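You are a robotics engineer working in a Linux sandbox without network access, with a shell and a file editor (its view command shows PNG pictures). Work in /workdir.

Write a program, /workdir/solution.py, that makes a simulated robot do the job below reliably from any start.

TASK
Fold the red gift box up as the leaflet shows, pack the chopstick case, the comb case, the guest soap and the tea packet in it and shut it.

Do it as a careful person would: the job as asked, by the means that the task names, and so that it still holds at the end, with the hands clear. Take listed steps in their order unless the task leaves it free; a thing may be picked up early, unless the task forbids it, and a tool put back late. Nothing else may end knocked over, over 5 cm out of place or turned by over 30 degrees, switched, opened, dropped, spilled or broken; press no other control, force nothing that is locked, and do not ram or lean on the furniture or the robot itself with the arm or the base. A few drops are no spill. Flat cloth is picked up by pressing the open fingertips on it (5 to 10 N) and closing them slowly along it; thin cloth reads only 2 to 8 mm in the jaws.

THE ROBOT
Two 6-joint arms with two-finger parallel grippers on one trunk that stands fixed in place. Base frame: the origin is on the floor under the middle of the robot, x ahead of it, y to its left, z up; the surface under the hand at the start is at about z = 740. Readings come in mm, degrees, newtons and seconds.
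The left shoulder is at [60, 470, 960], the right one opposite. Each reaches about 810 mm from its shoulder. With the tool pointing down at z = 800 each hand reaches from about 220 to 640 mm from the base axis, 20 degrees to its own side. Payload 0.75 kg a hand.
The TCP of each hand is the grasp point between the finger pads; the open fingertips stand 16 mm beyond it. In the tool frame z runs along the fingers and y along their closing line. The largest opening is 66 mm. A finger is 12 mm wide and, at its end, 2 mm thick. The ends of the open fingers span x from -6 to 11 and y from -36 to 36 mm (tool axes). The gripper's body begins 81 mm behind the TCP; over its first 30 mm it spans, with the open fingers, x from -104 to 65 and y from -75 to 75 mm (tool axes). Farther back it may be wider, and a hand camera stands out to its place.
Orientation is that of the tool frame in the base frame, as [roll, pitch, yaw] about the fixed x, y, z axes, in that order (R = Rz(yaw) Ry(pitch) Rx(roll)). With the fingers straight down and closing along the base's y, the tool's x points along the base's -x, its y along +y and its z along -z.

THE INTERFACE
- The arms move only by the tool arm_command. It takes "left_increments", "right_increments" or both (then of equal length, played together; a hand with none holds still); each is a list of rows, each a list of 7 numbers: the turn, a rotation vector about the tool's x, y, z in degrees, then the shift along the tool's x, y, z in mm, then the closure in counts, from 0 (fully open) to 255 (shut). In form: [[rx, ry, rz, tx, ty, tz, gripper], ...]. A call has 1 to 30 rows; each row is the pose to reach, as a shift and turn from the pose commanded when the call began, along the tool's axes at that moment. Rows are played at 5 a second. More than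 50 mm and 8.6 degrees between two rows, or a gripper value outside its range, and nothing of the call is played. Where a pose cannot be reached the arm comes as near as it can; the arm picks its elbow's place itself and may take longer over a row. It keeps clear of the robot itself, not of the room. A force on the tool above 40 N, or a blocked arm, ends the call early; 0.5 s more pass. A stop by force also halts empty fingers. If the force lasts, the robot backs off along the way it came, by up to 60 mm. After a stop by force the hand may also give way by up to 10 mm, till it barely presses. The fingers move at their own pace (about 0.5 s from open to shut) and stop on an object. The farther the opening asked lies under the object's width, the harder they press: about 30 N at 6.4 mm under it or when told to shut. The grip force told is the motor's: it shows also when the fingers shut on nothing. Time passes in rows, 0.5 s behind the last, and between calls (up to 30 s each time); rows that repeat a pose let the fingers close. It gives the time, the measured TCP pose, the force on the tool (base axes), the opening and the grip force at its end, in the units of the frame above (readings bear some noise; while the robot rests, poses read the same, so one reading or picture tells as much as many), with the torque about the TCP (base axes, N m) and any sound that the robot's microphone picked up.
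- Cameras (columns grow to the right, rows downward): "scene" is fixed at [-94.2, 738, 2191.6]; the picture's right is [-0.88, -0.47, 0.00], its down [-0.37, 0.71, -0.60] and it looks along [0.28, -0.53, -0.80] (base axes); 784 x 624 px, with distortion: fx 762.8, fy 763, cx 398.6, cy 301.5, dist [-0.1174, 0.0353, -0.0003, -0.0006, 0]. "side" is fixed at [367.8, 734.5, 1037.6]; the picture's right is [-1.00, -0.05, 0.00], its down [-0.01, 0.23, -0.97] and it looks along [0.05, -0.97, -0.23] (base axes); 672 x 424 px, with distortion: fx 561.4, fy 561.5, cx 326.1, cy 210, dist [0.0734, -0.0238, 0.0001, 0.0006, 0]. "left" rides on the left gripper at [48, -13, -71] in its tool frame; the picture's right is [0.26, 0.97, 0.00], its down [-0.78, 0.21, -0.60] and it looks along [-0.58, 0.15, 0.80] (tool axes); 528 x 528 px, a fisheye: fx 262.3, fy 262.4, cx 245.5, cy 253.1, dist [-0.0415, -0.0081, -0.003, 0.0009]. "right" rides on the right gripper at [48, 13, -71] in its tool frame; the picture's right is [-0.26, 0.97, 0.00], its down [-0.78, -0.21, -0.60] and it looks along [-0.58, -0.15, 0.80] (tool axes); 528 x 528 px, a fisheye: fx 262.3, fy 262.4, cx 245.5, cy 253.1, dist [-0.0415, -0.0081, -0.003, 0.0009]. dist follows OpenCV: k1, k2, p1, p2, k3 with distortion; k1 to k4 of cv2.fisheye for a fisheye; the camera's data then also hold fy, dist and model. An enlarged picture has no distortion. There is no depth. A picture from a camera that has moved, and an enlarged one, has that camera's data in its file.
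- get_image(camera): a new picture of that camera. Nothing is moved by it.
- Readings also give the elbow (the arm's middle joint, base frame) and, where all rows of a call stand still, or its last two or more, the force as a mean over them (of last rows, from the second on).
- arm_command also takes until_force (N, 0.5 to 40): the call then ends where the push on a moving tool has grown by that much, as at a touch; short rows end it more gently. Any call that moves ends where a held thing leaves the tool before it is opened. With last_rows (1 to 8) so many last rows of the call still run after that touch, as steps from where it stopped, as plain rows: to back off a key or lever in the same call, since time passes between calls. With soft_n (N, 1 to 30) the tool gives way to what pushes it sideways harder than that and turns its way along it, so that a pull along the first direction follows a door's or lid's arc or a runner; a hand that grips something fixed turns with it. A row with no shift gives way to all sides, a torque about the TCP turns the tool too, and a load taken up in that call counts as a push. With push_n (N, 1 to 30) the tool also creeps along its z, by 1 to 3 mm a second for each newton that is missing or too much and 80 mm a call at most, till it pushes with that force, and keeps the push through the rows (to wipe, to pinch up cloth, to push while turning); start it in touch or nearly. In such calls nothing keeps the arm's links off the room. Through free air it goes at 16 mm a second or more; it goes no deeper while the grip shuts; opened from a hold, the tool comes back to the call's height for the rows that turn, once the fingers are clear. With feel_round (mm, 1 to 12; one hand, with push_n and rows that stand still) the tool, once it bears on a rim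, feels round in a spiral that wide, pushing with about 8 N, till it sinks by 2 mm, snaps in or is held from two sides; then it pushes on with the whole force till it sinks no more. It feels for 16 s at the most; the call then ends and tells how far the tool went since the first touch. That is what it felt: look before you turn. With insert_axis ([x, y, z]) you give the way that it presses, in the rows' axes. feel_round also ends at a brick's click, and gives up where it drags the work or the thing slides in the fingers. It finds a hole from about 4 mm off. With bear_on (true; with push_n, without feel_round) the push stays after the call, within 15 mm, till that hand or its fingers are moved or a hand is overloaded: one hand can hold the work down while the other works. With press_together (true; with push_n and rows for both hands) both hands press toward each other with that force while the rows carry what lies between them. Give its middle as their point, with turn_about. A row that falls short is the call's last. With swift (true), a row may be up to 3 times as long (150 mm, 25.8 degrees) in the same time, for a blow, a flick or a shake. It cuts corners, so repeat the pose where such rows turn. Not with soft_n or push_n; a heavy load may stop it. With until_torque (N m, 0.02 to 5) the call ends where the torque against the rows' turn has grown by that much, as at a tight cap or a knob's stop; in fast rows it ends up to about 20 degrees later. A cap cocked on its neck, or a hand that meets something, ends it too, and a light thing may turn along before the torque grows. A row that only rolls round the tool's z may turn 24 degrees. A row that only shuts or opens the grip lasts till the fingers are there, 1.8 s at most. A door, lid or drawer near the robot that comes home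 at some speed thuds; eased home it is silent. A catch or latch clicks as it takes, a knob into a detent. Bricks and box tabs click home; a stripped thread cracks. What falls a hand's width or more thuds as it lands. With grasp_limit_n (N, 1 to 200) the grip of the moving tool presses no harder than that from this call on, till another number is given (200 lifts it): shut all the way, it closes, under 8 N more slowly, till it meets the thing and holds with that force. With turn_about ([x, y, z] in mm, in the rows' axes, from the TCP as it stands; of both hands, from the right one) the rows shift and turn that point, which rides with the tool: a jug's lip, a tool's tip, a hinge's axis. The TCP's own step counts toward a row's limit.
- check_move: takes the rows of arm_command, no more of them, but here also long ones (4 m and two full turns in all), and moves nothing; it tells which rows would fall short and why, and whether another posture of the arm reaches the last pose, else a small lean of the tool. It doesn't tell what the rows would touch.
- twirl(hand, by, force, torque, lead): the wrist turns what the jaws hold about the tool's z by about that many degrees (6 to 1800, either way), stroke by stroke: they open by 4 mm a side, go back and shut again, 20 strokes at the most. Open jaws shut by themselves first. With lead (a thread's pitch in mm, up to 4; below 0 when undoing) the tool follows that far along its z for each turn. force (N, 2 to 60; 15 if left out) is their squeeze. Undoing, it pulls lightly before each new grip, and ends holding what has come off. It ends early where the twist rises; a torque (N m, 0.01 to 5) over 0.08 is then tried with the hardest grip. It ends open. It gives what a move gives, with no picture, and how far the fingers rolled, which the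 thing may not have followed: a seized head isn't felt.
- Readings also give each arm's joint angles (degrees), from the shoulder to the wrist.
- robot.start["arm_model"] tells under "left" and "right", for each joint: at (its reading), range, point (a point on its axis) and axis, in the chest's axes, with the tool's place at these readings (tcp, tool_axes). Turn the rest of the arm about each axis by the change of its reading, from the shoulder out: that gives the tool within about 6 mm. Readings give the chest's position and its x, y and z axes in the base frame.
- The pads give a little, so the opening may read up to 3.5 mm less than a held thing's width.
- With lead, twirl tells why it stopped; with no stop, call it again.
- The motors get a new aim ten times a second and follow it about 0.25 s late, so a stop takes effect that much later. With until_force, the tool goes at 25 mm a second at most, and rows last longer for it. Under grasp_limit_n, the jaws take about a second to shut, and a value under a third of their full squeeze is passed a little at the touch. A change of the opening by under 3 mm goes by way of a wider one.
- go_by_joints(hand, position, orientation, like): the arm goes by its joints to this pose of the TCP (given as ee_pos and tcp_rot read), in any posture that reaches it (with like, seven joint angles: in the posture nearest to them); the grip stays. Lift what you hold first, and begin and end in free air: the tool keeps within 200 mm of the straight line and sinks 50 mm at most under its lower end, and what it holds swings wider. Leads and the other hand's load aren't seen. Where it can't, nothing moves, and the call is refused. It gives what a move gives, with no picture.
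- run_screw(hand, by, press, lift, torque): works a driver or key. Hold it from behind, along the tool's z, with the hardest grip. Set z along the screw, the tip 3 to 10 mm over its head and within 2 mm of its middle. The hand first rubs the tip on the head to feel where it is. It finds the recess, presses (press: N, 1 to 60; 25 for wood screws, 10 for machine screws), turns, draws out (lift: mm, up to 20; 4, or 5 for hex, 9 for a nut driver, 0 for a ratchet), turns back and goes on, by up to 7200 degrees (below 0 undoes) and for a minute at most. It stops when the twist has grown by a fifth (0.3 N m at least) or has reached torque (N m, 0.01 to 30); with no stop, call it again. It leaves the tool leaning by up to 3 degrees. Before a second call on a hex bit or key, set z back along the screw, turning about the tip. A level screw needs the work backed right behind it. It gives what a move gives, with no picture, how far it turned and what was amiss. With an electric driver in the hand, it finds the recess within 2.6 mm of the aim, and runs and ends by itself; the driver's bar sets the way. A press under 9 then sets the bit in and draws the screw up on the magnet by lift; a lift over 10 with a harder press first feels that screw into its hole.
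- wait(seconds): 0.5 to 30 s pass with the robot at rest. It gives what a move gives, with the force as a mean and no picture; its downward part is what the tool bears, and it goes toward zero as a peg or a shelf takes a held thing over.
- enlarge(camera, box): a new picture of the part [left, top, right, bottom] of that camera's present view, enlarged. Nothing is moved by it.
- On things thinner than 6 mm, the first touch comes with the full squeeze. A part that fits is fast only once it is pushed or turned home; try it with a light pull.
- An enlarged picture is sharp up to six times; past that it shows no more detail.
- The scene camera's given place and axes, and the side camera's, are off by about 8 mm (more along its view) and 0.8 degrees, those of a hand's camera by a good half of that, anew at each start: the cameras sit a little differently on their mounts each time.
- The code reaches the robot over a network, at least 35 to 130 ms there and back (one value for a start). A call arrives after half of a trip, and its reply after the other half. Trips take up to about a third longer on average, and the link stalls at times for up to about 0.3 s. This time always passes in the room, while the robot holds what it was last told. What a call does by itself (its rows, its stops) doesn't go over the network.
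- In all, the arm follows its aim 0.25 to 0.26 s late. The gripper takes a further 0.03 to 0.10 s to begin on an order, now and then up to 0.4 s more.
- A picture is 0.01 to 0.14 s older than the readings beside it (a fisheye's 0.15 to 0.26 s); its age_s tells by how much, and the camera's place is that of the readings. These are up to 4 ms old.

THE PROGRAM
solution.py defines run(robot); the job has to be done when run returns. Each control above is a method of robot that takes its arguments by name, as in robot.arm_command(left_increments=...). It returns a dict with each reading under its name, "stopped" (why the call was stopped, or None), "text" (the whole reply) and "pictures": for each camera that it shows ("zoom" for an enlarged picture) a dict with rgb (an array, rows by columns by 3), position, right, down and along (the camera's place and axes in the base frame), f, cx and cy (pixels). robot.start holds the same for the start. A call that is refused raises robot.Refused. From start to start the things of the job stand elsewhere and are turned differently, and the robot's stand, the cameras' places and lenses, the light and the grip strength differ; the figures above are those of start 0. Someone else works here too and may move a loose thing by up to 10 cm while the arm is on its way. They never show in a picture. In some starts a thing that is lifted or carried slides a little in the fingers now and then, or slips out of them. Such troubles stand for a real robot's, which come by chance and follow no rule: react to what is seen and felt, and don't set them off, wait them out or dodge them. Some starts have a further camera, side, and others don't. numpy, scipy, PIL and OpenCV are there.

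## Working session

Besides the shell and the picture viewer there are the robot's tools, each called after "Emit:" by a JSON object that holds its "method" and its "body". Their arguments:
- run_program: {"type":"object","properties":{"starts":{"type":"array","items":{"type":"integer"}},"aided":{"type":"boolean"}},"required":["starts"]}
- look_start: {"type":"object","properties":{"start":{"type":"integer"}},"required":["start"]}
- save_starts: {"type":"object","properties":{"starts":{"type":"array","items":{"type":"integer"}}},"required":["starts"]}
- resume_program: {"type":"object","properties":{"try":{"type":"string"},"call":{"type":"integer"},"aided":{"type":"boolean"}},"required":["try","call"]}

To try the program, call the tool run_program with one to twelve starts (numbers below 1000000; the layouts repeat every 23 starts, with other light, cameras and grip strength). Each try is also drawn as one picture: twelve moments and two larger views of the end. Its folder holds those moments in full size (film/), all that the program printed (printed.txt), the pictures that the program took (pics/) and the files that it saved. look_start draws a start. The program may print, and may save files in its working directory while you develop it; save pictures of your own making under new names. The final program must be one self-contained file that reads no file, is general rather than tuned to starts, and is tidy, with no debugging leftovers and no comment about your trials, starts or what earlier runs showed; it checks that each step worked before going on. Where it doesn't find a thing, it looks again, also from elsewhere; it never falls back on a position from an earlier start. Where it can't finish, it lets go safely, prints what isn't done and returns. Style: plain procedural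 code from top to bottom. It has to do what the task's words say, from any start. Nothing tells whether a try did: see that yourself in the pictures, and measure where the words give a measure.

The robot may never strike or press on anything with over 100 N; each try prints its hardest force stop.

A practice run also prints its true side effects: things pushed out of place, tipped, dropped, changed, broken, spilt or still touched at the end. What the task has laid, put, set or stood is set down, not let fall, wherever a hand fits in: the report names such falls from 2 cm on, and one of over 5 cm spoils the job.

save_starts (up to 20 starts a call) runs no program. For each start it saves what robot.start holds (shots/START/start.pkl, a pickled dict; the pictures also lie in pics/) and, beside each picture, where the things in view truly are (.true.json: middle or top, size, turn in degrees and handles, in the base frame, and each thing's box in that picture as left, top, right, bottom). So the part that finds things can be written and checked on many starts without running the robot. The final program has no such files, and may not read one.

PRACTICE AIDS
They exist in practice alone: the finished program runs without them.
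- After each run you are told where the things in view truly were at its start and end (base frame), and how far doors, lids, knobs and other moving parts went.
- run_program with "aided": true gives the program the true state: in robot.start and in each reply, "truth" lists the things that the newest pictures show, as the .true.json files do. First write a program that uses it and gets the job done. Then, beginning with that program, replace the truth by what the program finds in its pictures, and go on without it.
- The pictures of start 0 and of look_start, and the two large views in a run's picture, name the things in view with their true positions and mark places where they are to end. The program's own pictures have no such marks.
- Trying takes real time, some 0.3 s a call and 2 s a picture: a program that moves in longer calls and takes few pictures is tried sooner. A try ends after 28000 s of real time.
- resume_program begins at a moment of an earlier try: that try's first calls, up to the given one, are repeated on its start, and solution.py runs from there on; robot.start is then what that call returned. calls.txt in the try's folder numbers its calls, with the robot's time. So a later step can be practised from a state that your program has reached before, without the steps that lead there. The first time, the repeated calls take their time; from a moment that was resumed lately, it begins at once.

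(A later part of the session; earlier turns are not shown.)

```bash
cd /workdir; cat src/m_main.py; cat src/c_model.py
```

```text
# ---------------------------------------------------------------- the job

# where the box stands for the walls and the left side, for the right side, and for packing and the lid
FIRST_PLACE, SECOND_PLACE, LAST_PLACE = vec(372, -92, 0), vec(420, 40, 0), vec(345, -25, 0)
WALLS = ('front', 'back')


def take_bearings():
    PARK['left'] = left_parks()[0]
    for hand in SIDE:
        jump(hand, PARK[hand], tool(0, 0, 0))
    pictures = calibrate_all()
    calibrated(pictures)  #dev
    for name in ITEMS:
        place = find_item(name, [pictures[k] for k in (0, 9, 10, 11, 20, 21, 22)])
        if place is not None:
            LYING[name] = place
    survey(pictures)
    for name in ITEMS:
        if name not in LYING:
            seek(name)


def clear_the_way(margin=12):
    """Lay aside what lies on the blank or where the box and the hands will move, as far as a free hand can."""
    swept = [card_points({**BOX, **dict(zip(BOX, place))})[:, :2] for place in slide_path(FIRST_PLACE)]
    busy = np.vstack([*swept, patch(350, 480, 110, 170), patch(345, 395, -355, -305), patch(450, 460, -390, -320),
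                      patch(250, 260, -285, -265)])
    roomy = np.vstack([busy, patch(250, 350, 60, 120), patch(480, 620, 60, 170)])
    for name in reversed(ITEMS):
        if name in LYING and nearest_hand(LYING[name]) in free_hands():
            for points in (roomy, busy)[margin < 12:]:
                if distance_to(name, LYING[name], points).min() > margin or shift(name, points):
                    break


def attempt(what, action, *hands):
    """Run an action and give its result; if the robot stops it, get the hands clear."""
    try:
        return action()
    except Stopped as stop:
        print('stopped while trying to %s: %s' % (what, stop))
        for hand in hands:
            get_clear(hand)
        return None


def achieve(what, hand, action, loose, done, tries=3):
    """Do something to the box and look; repeat that till the look shows it done."""
    for _ in range(tries):
        clear_the_way(2)
        attempt(what, action, hand)
        look(hand, *loose)
        if done():
            return
        print('NOT DONE', what)  #dev
    raise Failed('could not ' + what)


def place_blank():
    for slack in (1, 1, 1, 1.4, 2):
        look('right')
        if np.all(np.abs(box_place() - FIRST_PLACE) < slack * vec(4, 7, 2.5)):
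            return
        clear_the_way(2)
        attempt('slide the blank', lambda: slide_box(FIRST_PLACE), *SIDE)
    raise Failed('the blank does not slide into place')


def raise_right_flap():
    press({'left': (0, 10, tool(90, 35, 10))}, 18)
    look('right')
    achieve('raise the right flap', 'right', lambda: lift_flap('right'), ['right top'], lambda: BOX['right top'] > 18, 4)


def crease_front():
    achieve('crease the front wall', 'right', lambda: crease_wall('front'), ('front', 'right top'), lambda: BOX['front'] > 13)


def crease_back():
    achieve('crease the back wall', 'right', lambda: crease_wall('back'), (*WALLS, 'right top'), lambda: BOX['back'] > 20)


def raise_back():
    achieve('raise the back wall', 'right', raise_back_wall, WALLS, lambda: BOX['back'] > 72)


def raise_front():
    achieve('raise the front wall', 'right', raise_front_wall, WALLS, lambda: BOX['front'] > 72)


def fold_an_ear(hand, wall):
    name = '%s %s ear' % (hand, wall)
    achieve('fold the ' + name, hand, lambda: fold_ear(hand, wall), (*WALLS, name), lambda: BOX[name] > 78)


def fold_left_ears():
    hold_inside()
    let_go('left', height=70)
    look('left', *WALLS)
    for wall in ('back', 'front'):
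        fold_an_ear('left', wall)
        if wall == 'front':
            free_front_wall()
        achieve('stand the %s wall upright' % wall, 'left', lambda: right_the_wall(wall), WALLS, lambda: BOX[wall] > 79)


def raise_left_flap():
    achieve('raise the left flap', 'left', lambda: lift_flap('left'), ['left top'], lambda: BOX['left top'] > 18, 4)


def lock_side(hand):
    """Roll a side wall in over the ears till it clicks; the hand is left holding it."""
    def roll():
        if BOX[hand + ' outer'] < 10:
            bend_knee(hand)
        else:
            straddle(hand)
        return roll_side(hand)

    for _ in range(3):
        clear_the_way(2)
        if attempt('lock the %s side' % hand, roll, hand):
            return
        print('NOT DONE lock', hand)  #dev
        set_grip(hand, OPEN)
        withdraw(hand, 60, 60)
        shape_flap(hand, min(BOX[hand + ' outer'], 50), 70, 20)
        look(hand, *[hand + part for part in (' outer', ' top', ' inner')])
    raise Failed('the %s side wall does not click home' % hand)


def lock_left_side():
    lock_side('left')


def fold_right_ears():
    let_go('right', height=70)
    look('right', 'back')
    carry_box('left', SECOND_PLACE)
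    look('right', 'back')
    for wall in ('back', 'front'):
        fold_an_ear('right', wall)


def lock_right_side():
    lock_side('right')


def bring_near():
    leave_wall('left')
    look('left', 'back')
    carry_box('right', LAST_PLACE)
    leave_wall('right')
    look('right', 'back')


def pack_things():
    for name in ITEMS:
        transfer(name, lambda: packing_plan(name, (14, 8)))
        if not in_tray(name):
            shift(name, np.vstack([patch(250, 620, -170, 120), patch(440, 620, 120, 170)]))
            transfer(name, lambda: packing_plan(name, (14, 8, 2)))
        if not in_tray(name):
            raise Failed('there is no way to pack the ' + name)
        del LYING[name]
        for hand in SIDE:
            if np.linalg.norm(aim(hand)[0] - vantage_pose(hand)[0]) > 30:
                look(hand, 'back')


def fold_tuck():
    hold_wall('right')
    look('left', 'back')
    achieve('bend the tuck flap', 'left', lambda: bend_tuck('left'), ('back', 'tuck'), lambda: BOX['tuck'] > 38)


def fold_a_wing(hand):
    name = hand + ' wing'
    achieve('fold the ' + name, hand, lambda: fold_wing(hand), ('back', name), lambda: BOX[name] > 76)


def fold_left_wing():
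    fold_a_wing('left')


def fold_right_wing():
    hold_wall('left')
    leave_wall('right')
    look('right', 'back')
    fold_a_wing('right')


def close_box():
    leave_wall('left')
    look('left', 'back')
    achieve('shut the lid', 'left', shut_lid, ('back', 'lid'), lambda: lid_slope() < 7)


JOB = (take_bearings, clear_the_way, place_blank, raise_right_flap, crease_front, crease_back, raise_back, raise_front,
       fold_left_ears, raise_left_flap, lock_left_side, fold_right_ears, lock_right_side, bring_near, pack_things,
       fold_tuck, fold_left_wing, fold_right_wing, close_box)


def give_up():
    """Set down what is carried, let go of the box and draw both hands back."""
    for hand in SIDE:
        try:
            if STATE['carrying'] and holds(hand, STATE['carrying']):
                p, R = aim(hand)
                play({hand: plan(hand, [(vec(p[0], p[1], TABLE + 5), R)], 25)}, until_force=15)
        except (Failed, STATE['robot'].Refused) as trouble:
            print('the %s hand went no lower: %s' % (hand, trouble))
        try:
            get_clear(hand)
            park(hand)
        except (Failed, STATE['robot'].Refused) as trouble:
            print('the %s hand is not back in its place: %s' % (hand, trouble))


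def run(robot):
    begin(robot)
    for number, step in enumerate(JOB):
        try:
            step()
        except (Failed, robot.Refused) as trouble:
            print('Gave up: %s.' % trouble)
            print('Not done: %s.' % ', '.join(left.__name__.replace('_', ' ') for left in JOB[number:]))
            give_up()
            return
    print('The box is folded, packed and shut.')


# ---------------------------------------------------------------- the box's shape
# Box axes: u from the front wall toward the lid, v to the left, w up; mm on the flat blank.

CARD = 1.5


def mirrored(half):
    return half + [(u, -v) for u, v in half[::-1]]


def make_panels():
    """name: (parent, a point on the crease, the crease's axis, outline)"""
    ear = [(58, 98.5), (58, 145.8), (62.3, 150), (95.1, 150), (109.1, 125), (111.1, 98.5)]
    wing = [(114.9, 92.7), (116.4, 100.7), (119.7, 108), (126.2, 116.5), (134.7, 124.5), (146.7, 132),
            (161.2, 141.1), (200.3, 141.1), (217.8, 92.7)]
    inner = [(-50.6, 217.8), (-40.5, 217.8), (-39.5, 219.8), (-19.5, 219.8), (-18.5, 217.8)]
    panels = {
        'base': (None, (0, 0), X, mirrored([(-56, 100.5), (56, 100.5)])),
        'front': ('base', (-56, 0), Y,
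                  mirrored([(-102, 0.01), (-103.5, 5.5), (-107, 9.5), (-112.6, 11), (-112.6, 98.5), (-56, 98.5)])),
        'back': ('base', (56, 0), -Y, mirrored([(56, 98.5), (113, 98.5)])),
        'lid': ('back', (113, 0), -Y, mirrored([(113, 92.7), (222, 92.7)])),
        'tuck': ('lid', (222, 0), -Y,
                 mirrored([(222, 88.1), (251.5, 88.1), (260, 86.4), (267, 81.7), (271.8, 74.5), (273.5, 66.1)]))}
    for side, s in SIDE.items():
        for name, parent, crease, outline in (
                ('front ear', 'front', 98.5, [(-u, v) for u, v in ear]),
                ('back ear', 'back', 98.5, ear),
                ('wing', 'lid', 92.7, wing),
                ('outer', 'base', 100.5, [(-56.5, 100.5), (-56.5, 157.7), (56.5, 157.7), (56.5, 100.5)]),
                ('top', side + ' outer', 157.7, [(-53.6, 157.7), (-53.4, 162.5), (53.4, 162.5), (53.6, 157.7)]),
                ('inner', side + ' top', 162.5, [(-53.4, 162.5), *inner, *[(-u, v) for u, v in inner[::-1]], (53.4, 162.5)])):
            panels[side + ' ' + name] = (parent, (0, crease * s), X * s, [(u, v * s) for u, v in outline])
    return panels


def sample_rims(step=4.0):
    """Points along all the panels' outlines: panel number, point, outward direction, and the corner before it."""
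    rows = []
    for number, panel in enumerate(PANELS.values()):
        a = np.array(panel[3], float)
        b = np.roll(a, -1, 0)
        sense = np.sign((a[:, 0] * b[:, 1] - a[:, 1] * b[:, 0]).sum())
        for p, q in zip(a, b):
            n, d = max(1, round(np.linalg.norm(q - p) / step)), unit(q - p)
            rows += [(number, [*(p + (q - p) * (k + 0.5) / n), 0], [sense * d[1], -sense * d[0], 0],
                      [*(p + (q - p) * k / n), 0]) for k in range(n)]
    return [np.array(column) for column in zip(*rows)]


def hangs_on(name, crease):
    return name is not None and (name == crease or hangs_on(PANELS[name][0], crease))


PANELS = make_panels()
CREASES = list(PANELS)[1:]
RIM_PANEL, RIM_POINT, RIM_OUT, RIM_CORNER = sample_rims()
RIM_TURNS = np.array([[hangs_on(name, crease) for crease in CREASES] for name in PANELS])[RIM_PANEL]
BOX = dict.fromkeys(['x', 'y', 'yaw', *CREASES], 0.0)


def frames(box):
    """For each panel the turn and shift that carry its flat coordinates into the room."""
    result = {'base': (rot(Z, box['yaw']), vec(box['x'], box['y'], TABLE + CARD / 2))}
    for name, (parent, point, axis, _) in PANELS.items():
        if parent:
            (R, t), Q, p = result[parent], rot(axis, box[name]), vec(*point, 0)
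            result[name] = (R @ Q, t + R @ (p - Q @ p))
    return result


def rim_frames(box):
    R, t = (np.array(column) for column in zip(*frames(box).values()))
    return R[RIM_PANEL], t[RIM_PANEL]


def card_points(box):
    """Points spread over all the panels."""
    R, t = rim_frames(box)
    middles = np.array([(*np.mean(panel[3], 0), 0) for panel in PANELS.values()])[RIM_PANEL]
    return np.vstack([(np.einsum('nij,nj->ni', R, middles + scale * (RIM_POINT - middles)) + t)[::step]
                      for scale, step in ((1, 2), (0.75, 5), (0.5, 7), (0.25, 11))])


def box_place():
    return vec(BOX['x'], BOX['y'], BOX['yaw'])


def at(u, v, w):
    """The room's point at box coordinates u, v and height w over the table."""
    return vec(BOX['x'], BOX['y'], TABLE) + rot(Z, BOX['yaw']) @ vec(u, v, w)


def in_box(p):
    return rot(Z, -BOX['yaw']) @ (p - vec(BOX['x'], BOX['y'], TABLE))


def lean(azimuth, tilt, spin):
    """tool(), with the directions counted from the box's u."""
    return tool(azimuth + BOX['yaw'], tilt, spin + BOX['yaw'])


def on_panel(name, u, v, w, angle=None):
    """The room's point at a panel's flat coordinates, with its crease at that angle."""
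    R, t = frames(BOX if angle is None else dict(BOX, **{name: angle}))[name]
    return R @ vec(u, v, w) + t


def on_wall(end, angle, r, v, off):
    """The point r up the back (end 1) or front wall (end -1) at that angle, off its outer face."""
    c, s = np.cos(np.radians(angle)), np.sin(np.radians(angle))
    return at(end * (56 + r * c + off * s), v, CARD / 2 + r * s - off * c)
```

```bash
cd /workdir; cat src/d_cam.py; cat src/g_air.py; cat src/g_hold.py
```

```text
# ---------------------------------------------------------------- cameras

FIXED = np.full(6, 1e-3)
CELL = 3
GRID = np.stack(np.meshgrid(np.arange(200.0, 780, CELL), np.arange(-680.0, 460, CELL), TABLE, indexing='ij'), -1)[:, :, 0]


def camera_pose(picture):
    u, _, vt = np.linalg.svd(np.stack([picture['right'], picture['down'], picture['along']], 1))
    return u @ vt, np.array(picture['position'], float)


def project(picture, points, pose=None):
    R, t = pose or picture['pose']
    c = (np.asarray(points, float) - t) @ R
    x, y, z = c[..., 0], c[..., 1], c[..., 2]
    k = picture.get('dist')
    if picture.get('model') == 'fisheye':
        r = np.hypot(x, y) + 1e-9
        angle = np.arctan2(r, z)
        a2 = np.minimum(angle, 1.5) ** 2
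        s = angle * (1 + a2 * (k[0] + a2 * (k[1] + a2 * (k[2] + a2 * k[3])))) / r
        a, b = x * s, y * s
    else:
        a, b = x / np.maximum(z, 1e-3), y / np.maximum(z, 1e-3)
        if picture.get('model') == 'radial':
            r2 = np.minimum(a * a + b * b, 1.5)
            s = 1 + r2 * (k[0] + r2 * (k[1] + r2 * k[4]))
            a, b = (a * s + 2 * k[2] * a * b + k[3] * (r2 + 2 * a * a),
                    b * s + k[2] * (r2 + 2 * b * b) + 2 * k[3] * a * b)
    return np.stack([picture['f'] * a + picture['cx'], picture.get('fy', picture['f']) * b + picture['cy']], -1)


def hand_camera(hand, q):
    """True pose of a hand's camera at the joint readings q."""
    s, mount = SIDE[hand], ARM[hand]['mount']
    p, R = tip_at(hand, q)
    axes = np.array([[0.2559 * s, -0.7757, -0.5769], [0.9667, 0.2054 * s, 0.1525 * s], [0, -0.5968, 0.8024]])
    return R @ turn(mount[3:]) @ axes, p + R @ (vec(48, -13 * s, -70.5) + mount[:3] - TIP)


def take(camera):
    picture = STATE['robot'].get_image(camera=camera)['pictures'][camera]
    return with_pose(picture, camera)


def with_pose(picture, camera):
    """Add the camera's true pose to a picture, as far as it is known."""
    picture['camera'] = camera
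    if camera in SIDE:
        picture['joints'] = read_joints(camera)
        picture['pose'] = hand_camera(camera, picture['joints'])
    else:
        picture['pose'] = corrected(camera_pose(picture), STATE['scene error'])
    return picture


def corrected(pose, error):
    return turn(error[3:]) @ pose[0], pose[1] + error[:3]


def zoom(centre, half):
    """An enlarged picture of the scene camera, reaching half mm to each side of a point."""
    scene = with_pose(dict(STATE['robot'].start['pictures']['scene']), 'scene')
    size = vec(*scene['rgb'].shape[1::-1])
    reach = np.minimum(size * half * scene['f'] / np.linalg.norm(centre - scene['pose'][1]) / size[1], size / 2)
    middle = np.clip(project(scene, centre), reach, size - reach)
    box = np.r_[middle - reach, middle + reach].astype(int).tolist()
    return with_pose(STATE['robot'].enlarge(camera='scene', box=box)['pictures']['zoom'], 'scene')


def card_maps(picture):
    """How red each pixel is, and its green value, in which card and table differ most."""
    if 'red' not in picture:
        f = cv2.GaussianBlur(picture['rgb'].astype(np.float32), (0, 0), 0.6) + 2
        picture['red'], picture['green'] = (f[..., 0] - np.maximum(f[..., 1], f[..., 2])) / f[..., 0], f[..., 1]
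    return picture['red'], picture['green']


def find_edges(picture, pixels, normals, reach):
    """Offset along each normal to the nearest step from card to something bright, and whether there is one."""
    red, green = card_maps(picture)
    s = np.arange(-reach - 3, reach + 3.01, 0.5)
    c = pixels[:, None, :] + s[None, :, None] * normals[:, None, :]
    r, g = (map_coordinates(m, [c[..., 1], c[..., 0]], order=1) for m in (red, green))
    middle, g0, g1 = (g[:, :-12] + g[:, 12:]) / 2, g[:, 6:-6], g[:, 7:-5]
    step = (r[:, :-12] > 0.42) & (r[:, 12:] < 0.25) & (g[:, 12:] > 1.6 * g[:, :-12]) & (g0 <= middle) & (g1 > middle)
    offsets = s[6:-6] + 0.5 * (middle - g0) / np.maximum(g1 - g0, 1e-3)
    best = np.arange(len(pixels)), np.argmin(np.where(step, np.abs(offsets), 1e9), 1)
    return offsets[best], step[best]


def card_evidence(picture):
    """1 where card shows, -1 where something bright shows, 0 where dark things may hide either."""
    if 'evidence' not in picture:
        red, green = card_maps(picture)
        evidence = (red > 0.38).astype(np.float32) - ((red < 0.25) & (green > 0.5 * np.percentile(green, 90)))
        picture['evidence'] = cv2.blur(evidence, (3, 3))
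    return picture['evidence']


def silhouette(picture, corners, pose, scale):
    """The mask of the box in a picture of that scale."""
    mask = np.zeros(np.ceil(scale * vec(*picture['rgb'].shape[:2])).astype(int), np.uint8)
    pixels = np.int32(np.clip(project(picture, corners, pose) * scale, -2000, 2000) * 16)
    for ring in np.split(pixels, np.flatnonzero(np.diff(RIM_PANEL)) + 1):
        cv2.fillPoly(mask, [ring], 1, shift=4)
    return mask


def unpack(pictures, x):
    """A state is the box's values followed by six errors for each picture's camera."""
    return dict(zip(BOX, x)), [corrected(p['pose'], e) for p, e in zip(pictures, x[len(BOX):].reshape(-1, 6))]


def covered(pictures, x):
    """The area of card, less that of bright things, that the box covers in this state; mm2 across the views."""
    box, poses = unpack(pictures, x)
    R, t = rim_frames(box)
    corners, total = np.einsum('nij,nj->ni', R, RIM_CORNER) + t, 0
    for picture, pose in zip(pictures, poses):
        mask = silhouette(picture, corners, pose, 0.5)
        pixel = 2 * np.linalg.norm(picture['pose'][1] - at(0, 0, 0)) / picture['f']
        total += pixel ** 2 * cv2.mean(card_evidence(picture)[::2, ::2], mask)[0] * cv2.countNonZero(mask)
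    return total


def search(pictures, x0, spread):
    """Vary the state's uncertain values one by one till the box covers the card best."""
    def score(x):
        return covered(pictures, x) - 40 * np.log1p(((x - x0) / spread) ** 2).sum()

    x, best = x0, score(x0)
    for size, trials in ((1, (-3, -2, -1, 1, 2, 3)), (0.5, (-1, 1)), (0.25, (-1, 1)), (0.12, (-1, 1))):
        for _ in range(4):
            before = best
            for i in np.flatnonzero(size * spread >= np.where(spread > 3, 1, 99)):
                options = [x + k * size * spread[i] * np.eye(len(x))[i] for k in trials]
                value, option = max(((score(option), option) for option in options), key=lambda pair: pair[0])
                if value > best:
                    x, best = option, value
            if best < before + 30:
                break
    return x


def edge_equations(picture, box, pose, reach):
    """How far the box's silhouette lies from the card's edges, and how that changes with the box and the camera."""
    R, t = rim_frames(box)
    points, outward, corners = (np.einsum('nij,nj->ni', R, a) for a in (RIM_POINT, RIM_OUT, RIM_CORNER))
    points, face = points + t, R[:, :, 2]
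    pixels = project(picture, points, pose)
    slope = np.stack([project(picture, points + e, pose) - pixels for e in np.eye(3)], 2)
    along = np.einsum('nij,nj->ni', slope, np.cross(face, outward))
    normals = np.stack([along[:, 1], -along[:, 0]], 1) / (np.linalg.norm(along, axis=1)[:, None] + 1e-9)
    normals *= np.sign(np.einsum('ni,nij,nj->n', normals, slope, outward))[:, None]
    g = np.einsum('ni,nij->nj', normals, slope)
    pixels = pixels + CARD / 2 * np.abs((g * face).sum(1))[:, None] * normals
    mask, beyond = silhouette(picture, corners + t, pose, 1), pixels + 3.5 * normals
    free = np.flatnonzero(map_coordinates(mask, beyond.T[::-1], order=0, cval=1) == 0)
    offsets, found = find_edges(picture, pixels[free], normals[free], reach)
    use = free[found]
    g, points, placed = g[use], points[use], frames(box)

    def turning(axis, point):
        return np.radians(np.cross(points - point, g) @ axis)

    creases = np.stack([turning(placed[n][0] @ PANELS[n][2], placed[n][0] @ vec(*PANELS[n][1], 0) + placed[n][1])
                        for n in CREASES], 1) * RIM_TURNS[use]
    return (offsets[found], np.c_[g[:, :2], turning(Z, placed['base'][1]), creases],
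            -np.c_[g, turning(np.eye(3), pose[1])])


def match(pictures, box_spread, camera_spreads):
    """Fit the box and the cameras to the pictures: the state, its covariance, and which edge points agree."""
    x0 = np.r_[list(BOX.values()), np.zeros(6 * len(pictures))]
    spread = np.concatenate([[box_spread.get(name, 1e-3) for name in BOX], *camera_spreads])
    x = search(pictures, x0, spread)
    for reach in (14, 10, 7, 5, 4, 3, 3):
        (box, poses), rows = unpack(pictures, x), []
        for k, (picture, pose) in enumerate(zip(pictures, poses)):
            d, by_box, by_camera = edge_equations(picture, box, pose, reach)
            rows.append(np.c_[d, by_box, np.kron(np.eye(len(pictures))[k], by_camera)])
        rows, dx = np.vstack(rows), np.zeros(len(x))
        d, J = rows[:, 0], rows[:, 1:]
        for width in 0.15 * reach * vec(3, 2, 1, 1, 1):
            w = 1 / (1 + ((d - J @ dx) / width) ** 2) / (width + 0.3) ** 2
            prior = 1 / (spread ** 2 + (x + dx - x0) ** 2 / 4)
            weight = J.T @ (J * w[:, None]) + np.diag(prior)
            dx = np.linalg.solve(weight, J.T @ (w * d) - prior * (x - x0))
        x = x + dx
    return x, np.linalg.inv(weight), np.abs(d - J @ dx) < 1


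def with_angle(x, name, angle):
    return np.where(np.arange(len(x)) == list(BOX).index(name), angle, x)


def rim_contrast(pictures, x, name):
    """How much the last picture's brightness changes across a panel's free edges in this state."""
    (box, poses), picture = unpack(pictures, x), pictures[-1]
    (R, t), (_, point, axis, _) = frames(box)[name], PANELS[name]
    own = (RIM_PANEL == list(PANELS).index(name)) & (np.linalg.norm(np.cross(RIM_POINT - vec(*point, 0), axis), axis=1) > 12)
    pixels, ahead = (project(picture, (RIM_POINT[own] + k * np.cross(RIM_OUT[own], Z)) @ R.T + t, poses[-1]) for k in (0, 1))
    normals = (ahead - pixels)[:, ::-1] * (1, -1) / np.linalg.norm(ahead - pixels, axis=1)[:, None]
    light = np.log(cv2.GaussianBlur(picture['rgb'][..., 0].astype(np.float32), (0, 0), 0.7) + 3)
    inner, outer = (map_coordinates(light, (pixels + k * normals).T[::-1], order=1) for k in (-2, 2))
    return np.minimum(np.abs(inner - outer), 0.25).mean()


def locate(pictures, loose):
    """Take the box's place and the angles of the loose creases from the pictures; False if they don't show it."""
    def area(state):
        return covered(pictures, state)

    def fit_from(state):
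        BOX.update(zip(BOX, state))
        return match(pictures, spread, slack)[::2]

    spread = {**dict.fromkeys(CREASES, 1.5), **dict.fromkeys(loose, 9), 'x': 8, 'y': 8, 'yaw': 3.5}
    slack = [vec(1.5, 1.5, 1.5, 0.3, 0.3, 0.3) if picture['camera'] in SIDE else FIXED for picture in pictures]
    before = np.r_[list(BOX.values()), np.zeros(6 * len(pictures))]
    x, agreed = fit_from(before)
    if agreed.sum() < 80 or agreed.mean() < 0.65:
        shifts = itertools.product(range(-110, 111, 22), range(-110, 111, 22), range(-36, 37, 12))
        moved = max((before + np.pad(shift, (0, len(before) - 3)) for shift in shifts), key=area)
        x, agreed = max((x, agreed), fit_from(moved), key=lambda fit: fit[1].sum())
    swung = max((with_angle(x, name, angle) for name in loose for angle in range(0, 111, 10)), key=area, default=x)
    if area(swung) > area(x) + 1000:
        x, agreed = fit_from(swung)
    for name in loose:
        expected = with_angle(x, name, before[list(BOX).index(name)])
        if area(expected) > area(x) + 150:
            x = expected
        if name.endswith('ear'):
            # an ear lies within the box's outline at most angles, so its own edges have to tell
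            options = [with_angle(x, name, angle) for angle in range(0, 121, 5)]
            least = max(map(area, options)) - 250
            x = max((option for option in options if area(option) > least),
                    key=lambda option: rim_contrast(pictures, option, name))
    found = agreed.sum() >= 50 and agreed.mean() >= 0.5
    for name, old, new in zip(BOX, before, x):
        BOX[name] = new if found and name in ('x', 'y', 'yaw', *loose) else old
    looked(pictures, loose, before, x, agreed)  #dev
    return found


def top_view(picture, values, height):
    """A picture's values as they fall on the level plane at that height over the table; 0 outside the picture."""
    pixels = project(picture, GRID + height * Z).astype(np.float32)
    return cv2.remap(values.astype(np.float32), pixels[..., 0], pixels[..., 1], cv2.INTER_LINEAR)


def best_place(evidence, shapes, yaws, allowed=1):
    """Where weighted outlines [(weight, points)] lie best on a top view's evidence: (score per area, x, y, yaw)."""
    half = int(max(np.linalg.norm(points, axis=1).max() for _, points in shapes) / CELL) + 1
    places = []
    for yaw in yaws:
        template = np.zeros((2 * half + 1,) * 2, np.float32)
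        for weight, points in shapes:
            cells = np.array(points) @ rot(Z, yaw)[:2, :2].T / CELL + half
            cv2.fillPoly(template, [np.int32(16 * cells[:, ::-1])], weight, shift=4)
        score = allowed * cv2.filter2D(evidence, -1, template / np.abs(template).sum(), borderType=cv2.BORDER_CONSTANT)
        cell = np.unravel_index(np.argmax(score), score.shape)
        places.append((score[cell], *GRID[cell][:2], yaw))
    return max(places)


# ---------------------------------------------------------------- finding a way through the air

# blocks that make up a hand: from and to along the tool's x, along its y, and behind the fingertips
HAND_PARTS = [(-23, 17, -76, 76, 88, 118), (-33, 27, -36, 36, 118, 235), (15, 62, -26, 26, 85, 112),
              (-113, -20, -23, 23, 115, 160)]
HAND_CORNERS = vec((0, -33, 0), (0, 33, 0), *[(x, y, -d) for part in HAND_PARTS
                                              for x, y, d in itertools.product(part[:2], part[2:4], part[4:])])
# the plate that carries the arms, and the wall along the table's right side
FIXTURES = vec(*[(x, y, z) for x, z in ((183, 790), (183, 811), (183, 832), (160, 832), (135, 832))
                 for y in range(-600, 601, 12)],
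               *itertools.product(range(150, 751, 15), [-624], range(745, 1100, 15)))


def room(p, R, gap, points):
    """How far a hand, with what it carries, stays from the points; below zero they lie within it."""
    points = points[np.linalg.norm(points - (p - 100 * R[:, 2]), axis=1) < 190]
    x, y, d = ((points - p) @ R * (1, 1, -1)).T
    y, wide, thick = np.abs(y), np.interp(d, (0, 46, 66, 88), (5, 22, 28, 22)), np.interp(d, (0, 46, 66), (1.5, 22, 27))
    parts = [(-wide, wide, gap / 2, gap / 2 + thick, 0, 88), *HAND_PARTS]
    if STATE['carrying']:
        half = ITEMS[STATE['carrying']][0] / 2 + 12
        parts.append((-half, half, -gap / 2, gap / 2, -12, 15))
    least = 40
    for x0, x1, y0, y1, d0, d1 in parts:
        beyond = np.maximum([x0 - x, y0 - y, d0 - d], [x - x1, y - y1, d - d1])
        least = (np.linalg.norm(np.maximum(beyond, 0), axis=0) + np.minimum(beyond.max(0), 0)).min(initial=least)
    return least


def loose_things(but=None):
    """Points on the raised parts of the box and on the lying things."""
    points = [card_points(BOX)]
    for name, place in LYING.items():
        if name != but:
            corners = np.c_[footprint(name, place), [TABLE + ITEMS[name][2]] * 4]
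            points.append(np.linspace(corners, np.roll(corners, 1, 0), 12).reshape(-1, 3))
    points = np.vstack(points)
    return points[points[:, 2] > TABLE + 5]


def travel(hand, p, R, grip=None):
    """Go through the air to a pose, by the plainest of several ways that keeps well clear of everything."""
    grip = ARM[hand]['grip'] if grip is None else grip
    other, other_axes = aim(OTHER[hand])
    points = np.vstack([loose_things(STATE['carrying']), STATE['solid'], FIXTURES, other + HAND_CORNERS @ other_axes.T])
    beside = vec(380, BOX['y'] + 260 * SIDE[hand], TABLE + 170)

    def ways_out(p, R):
        back, aside = p - 70 * R[:, 2], 120 * SIDE[hand] * Y
        low, high = (np.maximum(p, (TABLE + height) * Z) * Z + p * (1, 1, 0) for height in (130, 260))
        return [[(q, R) for q in places]
                for places in ([], [back], [low], [back, back + aside], [low, low + aside], [low, beside], [high])]

    def lack(rows):
        poses = [tip_at(hand, q) for q in rows]
        gaps = np.linspace(STATE['reply'][hand + '_finger_gap'], 66 * (1 - grip / 255), len(rows))
        rooms = vec(*[min(room(p, R, gaps[0] if STATE['carrying'] else gap, points), p[2] + (HAND_CORNERS @ R[2]).min() - TABLE)
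                      for (p, R), gap in zip(poses, gaps)])
        gone = np.cumsum(vec(4, 4, 4, 2, 2, 1) @ np.abs(np.diff(rows, axis=0, prepend=rows[:1])).T)
        return (np.minimum(25, np.minimum(rooms[0] + 0.15 * gone, rooms[-1] + 0.15 * (gone[-1] - gone))) - rooms).max()

    ways = [even_rows(hand, out + into[::-1] + [(p, R)]) for out in ways_out(*aim(hand)) for into in ways_out(p, R)]
    best, least = None, np.inf
    for rows in sorted(filter(None, ways), key=len):
        missing = lack(rows)
        if missing < least - 1:
            best, least = rows, missing
        if least < 5:
            break
    travelled(hand, p, least, best)  #dev
    if best is None:
        raise Failed('the %s hand cannot reach %s' % (hand, np.round(p)))
    play({hand: best[1:]}, {hand: grip}, gradual=True)


def look(hand, *loose):
    """Find the box anew, with the angles of its loose creases; where it does not show, from farther off."""
    for offset in ((0, 0, 0), (-70, 30, 40), (70, 30, 40)):
        p, R = vantage_pose(hand)
        travel(hand, p + vec(1, SIDE[hand], 1) * offset, R, OPEN)
        regain(hand)
        rest()
        pictures = [zoom(at(30, 0, 50), 270), take(hand)]
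        if locate(pictures, loose):
            note_moves(pictures)
            return
    raise Failed('the box is not to be seen in the shape it should have')


def get_clear(hand):
    """After a stop, let go and draw the hand back, while the other takes up its hold again."""
    STATE['carrying'] = None
    if ARM[OTHER[hand]]['push'].any():
        push(OTHER[hand], ARM[OTHER[hand]]['push'])
    ARM[hand].update(aim=read_joints(hand), push=np.zeros(3))
    set_grip(hand, counts(min(66, STATE['reply'][hand + '_finger_gap'] + 12)), grasp_limit_n=200)
    withdraw(hand, 60, 60)


# ---------------------------------------------------------------- holding, sliding and lifting the card

def way(u, v, w=0):
    """The room's direction for a direction in box axes."""
    return rot(Z, BOX['yaw']) @ vec(u, v, w)


def press(spots, force, grip=SHUT):
    """Set the fingertips on the card, {hand: (u, v, axes)}, and press with that force."""
    for hand, (u, v, R) in spots.items():
        travel(hand, at(u, v, 30), R, grip)
    move_both({hand: [(at(u, v, CARD + drop(R) - 0.5), R)] for hand, (u, v, R) in spots.items()}, 40)
    play({hand: [ARM[hand]['aim']] * 3 for hand in spots}, None, dict.fromkeys(spots, -force * Z))


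def slide_path(goal):
    """Places of the blank from here to the goal; it comes away from the leaflet before it has turned far."""
    places = np.linspace(box_place(), goal, 6)
    places[:, 0] = np.minimum(places[:, 0], np.interp(range(6), (0, 2), places[[0, -1], 0]))
    return places


def slide_spot(hand, places):
    """Where and how a hand can press on the blank in all those places: u, v, axes."""
    s = SIDE[hand]
    spots = [(20 - 10 * s, s * v, tool(110 * s, tilt + 5 * s, -20 * s)) for tilt in (5, 17, 30) for v in (130, 160, 190)]
    return max(spots, key=lambda spot: min(4, *[ease(hand, vec(x, y, TABLE) + rot(Z, yaw) @ vec(*spot[:2], 0), spot[2])
                                                for x, y, yaw in places]))


def slide_box(goal):
    """Draw the card over the table under both hands' fingertips."""
    places = slide_path(goal)
    press({hand: slide_spot(hand, places) for hand in SIDE}, 5)
    spots = {hand: in_box(tip(hand)[0]) * vec(1, 1, 0) for hand in SIDE}
    paths = {hand: [vec(x, y, aim(hand)[0][2]) + rot(Z, yaw) @ spots[hand] for x, y, yaw in places[1:]] for hand in SIDE}
    drags = {}
    for hand in SIDE:
        ahead = unit(paths[hand][-1] - aim(hand)[0])
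        force = 11 - 5 * ahead @ unit(aim(hand)[0] - vec(60, 470 * SIDE[hand], TABLE))
        drags[hand] = force * (0.5 * ahead - Z)
    play({hand: [ARM[hand]['aim']] for hand in SIDE}, None, drags)
    move_together({hand: [(p, None) for p in paths[hand]] for hand in SIDE}, 40)
    move_together({hand: [(aim(hand)[0] + (paths[hand][-1] - tip(hand)[0]) * vec(1, 1, 0), None)] for hand in SIDE}, 25)
    left, right = tip('left')[0], tip('right')[0]
    line, was = left - right, spots['left'] - spots['right']
    yaw = np.degrees(np.arctan2(was[0], was[1]) - np.arctan2(line[0], line[1]))
    centre = (left + right - rot(Z, yaw) @ (spots['left'] + spots['right'])) / 2
    BOX.update(x=centre[0], y=centre[1], yaw=yaw)
    let_go('left', 'right')


def let_go(*hands, height=40):
    """Take the push off without drawing the card along, and lift the hands."""
    for hand in hands:
        ARM[hand]['aim'] = read_joints(hand)
    play({hand: plan(hand, [(tip(hand)[0] + 2 * Z, None)], 10, 2) for hand in hands}, None, dict.fromkeys(hands, np.zeros(3)))
    move_both({hand: [(aim(hand)[0] + height * Z, None)] for hand in hands})
```

```bash
cd /workdir; ls runs | grep 067; d=$(ls -d runs/067*111*); grep -n "CHECKPOINT" $d/dev.txt | tail -5; awk '/CHECKPOINT fold_left_wing/,/CHECKPOINT fold_right_wing/' $d/dev.txt | cut -c1-250
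```

```text
067_start108
067_start111
067_start115
067_start117
067_start119
067_start120
067_start122
067_start126
067_start128
067_start133
067_start137
067_start98
184:CHECKPOINT pack_things 474
218:CHECKPOINT fold_tuck 568
222:CHECKPOINT fold_left_wing 588
262:CHECKPOINT fold_right_wing 608
278:CHECKPOINT close_box 641
CHECKPOINT fold_left_wing 588
  [591] follow [ 61.5 132.4 113.9] F [ 9.1 -4.2 -5.4] Lwing=4.8 lid=2.8? back=85.6? [336.0, -36.0, 741.0] 0.0 0 gap 0.0
  [592] follow [ 53.1 132.4 113.1] F [ 8.8 -2.6 -4.5] Lwing=11.3 lid=2.8? back=85.6? [336.0, -36.0, 741.0] 0.0 0 gap 0.0
  [593] follow [ 41.9 125.6 114.2] F [ 9.1 -2.2 -5. ] Lwing=20.5 lid=2.8? back=85.6? [334.0, -36.0, 741.0] 1.0 0 gap 0.0
  [594] follow [ 32.3 114.5 113.9] F [ 8.3 -1.7 -4.4] Lwing=33.4 lid=2.8? back=85.6? [332.0, -35.0, 741.0] 2.0 0 gap 0.0
  [595] follow [ 34.5 105.7 112.8] F [9.6 0.8 0.2] Lwing=34.5 lid=2.8? back=85.6? [330.0, -34.0, 741.0] 4.0 0 gap 0.0
  [596] follow [ 38.6  97.2 114.5] F [ 9.   6.5 -3.3] Lwing=30.4 lid=11.6 back=85.6? [329.0, -35.0, 741.0] 4.0 0 gap 0.0
  BOXMOVED 597 fold_left_wing [329.0, -35.0, 741.0] 4.0 -> [335.0, -38.0, 741.0] 1.0 0
  MOVED 597 chopstick case [316.0, -33.0, 769.0] -86.0 -> [322.0, -36.0, 768.0] -89.0
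  MOVED 597 comb case [330.0, -33.0, 750.0] -177.0 -> [336.0, -36.0, 750.0] 180.0
  MOVED 597 guest soap [319.0, 25.0, 751.0] 3.0 -> [328.0, 23.0, 751.0] 0.0
  MOVED 597 tea packet [332.0, -89.0, 751.0] 4.0 -> [335.0, -92.0, 751.0] 1.0
  [597] follow [ 52.   90.1 113.7] F [-2.3 18.5  7.2] Lwing=40.8 lid=11.1 back=85.6? [335.0, -38.0, 741.0] 1.0 0 gap 0.0
  BOXMOVED 598 fold_left_wing [335.0, -38.0, 741.0] 1.0 -> [340.0, -41.0, 741.0] -2.0 0
  MOVED 598 chopstick case [322.0, -36.0, 768.0] -89.0 -> [327.0, -38.0, 768.0] -92.0
  MOVED 598 comb case [336.0, -36.0, 750.0] 180.0 -> [341.0, -39.0, 750.0] 177.0
  MOVED 598 guest soap [328.0, 23.0, 751.0] 0.0 -> [336.0, 20.0, 751.0] -3.0
  MOVED 598 tea packet [335.0, -92.0, 751.0] 1.0 -> [338.0, -95.0, 751.0] -2.0
  [598] follow [ 62.8  85.1 113.8] F [-2.6 19.7  9.8] Lwing=48.8 lid=10.6 back=85.6? [340.0, -41.0, 741.0] -2.0 0 gap 0.0
  MOVED 599 guest soap [336.0, 20.0, 751.0] -3.0 -> [340.0, 19.0, 751.0] -4.0
  [599] follow [ 68.2  83.  113.8] F [-0.9 20.7  8.8] Lwing=52.8 lid=10.4 back=85.6? [343.0, -42.0, 741.0] -3.0 0 gap 0.0
  BOXMOVED 601 fold_left_wing [343.0, -43.0, 741.0] -4.0 -> [333.0, -41.0, 742.0] 2.0 1
  MOVED 601 chopstick case [330.0, -40.0, 768.0] -93.0 -> [320.0, -39.0, 770.0] -88.0
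  MOVED 601 comb case [344.0, -41.0, 750.0] 175.0 -> [334.0, -39.0, 751.0] -179.0
  MOVED 601 guest soap [341.0, 18.0, 751.0] -4.0 -> [325.0, 20.0, 753.0] 1.0
  MOVED 601 tea packet [339.0, -97.0, 751.0] -3.0 -> [335.0, -95.0, 752.0] 2.0
  [601] follow [ 50.4  87.  116.2] F [11.3  3.7 -4.9] Lwing=42.3 lid=9.8 back=85.6? [333.0, -41.0, 742.0] 2.0 1 gap 0.0
  BOXMOVED 602 fold_left_wing [333.0, -41.0, 742.0] 2.0 -> [324.0, -38.0, 742.0] 7.0 1
  MOVED 602 chopstick case [320.0, -39.0, 770.0] -88.0 -> [311.0, -38.0, 769.0] -83.0
  MOVED 602 comb case [334.0, -39.0, 751.0] -179.0 -> [325.0, -36.0, 751.0] -174.0
  MOVED 602 guest soap [325.0, 20.0, 753.0] 1.0 -> [310.0, 21.0, 753.0] 6.0
  MOVED 602 tea packet [335.0, -95.0, 752.0] 2.0 -> [330.0, -92.0, 751.0] 7.0
  [602] follow [ 30.   92.8 115.3] F [10.   1.  -4.8] Lwing=34.4 lid=11.0 back=85.6? [324.0, -38.0, 742.0] 7.0 1 gap 0.0
  BOXMOVED 603 fold_left_wing [324.0, -38.0, 742.0] 7.0 -> [319.0, -37.0, 741.0] 9.0 0
  MOVED 603 chopstick case [311.0, -38.0, 769.0] -83.0 -> [306.0, -36.0, 768.0] -80.0
  MOVED 603 comb case [325.0, -36.0, 751.0] -174.0 -> [320.0, -34.0, 750.0] -171.0
  MOVED 603 guest soap [310.0, 21.0, 753.0] 6.0 -> [303.0, 22.0, 751.0] 9.0
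  [603] follow [ 17.6 104.6 110.8] F [-4.7  4.8  3.1] Lwing=29.4 lid=11.0? back=85.6? [319.0, -37.0, 741.0] 9.0 0 gap 0.0
  [604] out [ 14.8 153.6 140.4] F [ 6.  -5.  -5.6] Lwing=29.4 lid=11.0? back=88.2 [319.0, -37.0, 741.0] 9.0 0 gap 0.0
[608 1102s] look left n674/797 [329.2 -35.9   9.1] err [ 5.3  1.2 -0.5] back 88/88 Lwing 88/?
CHECKPOINT fold_right_wing 608
```

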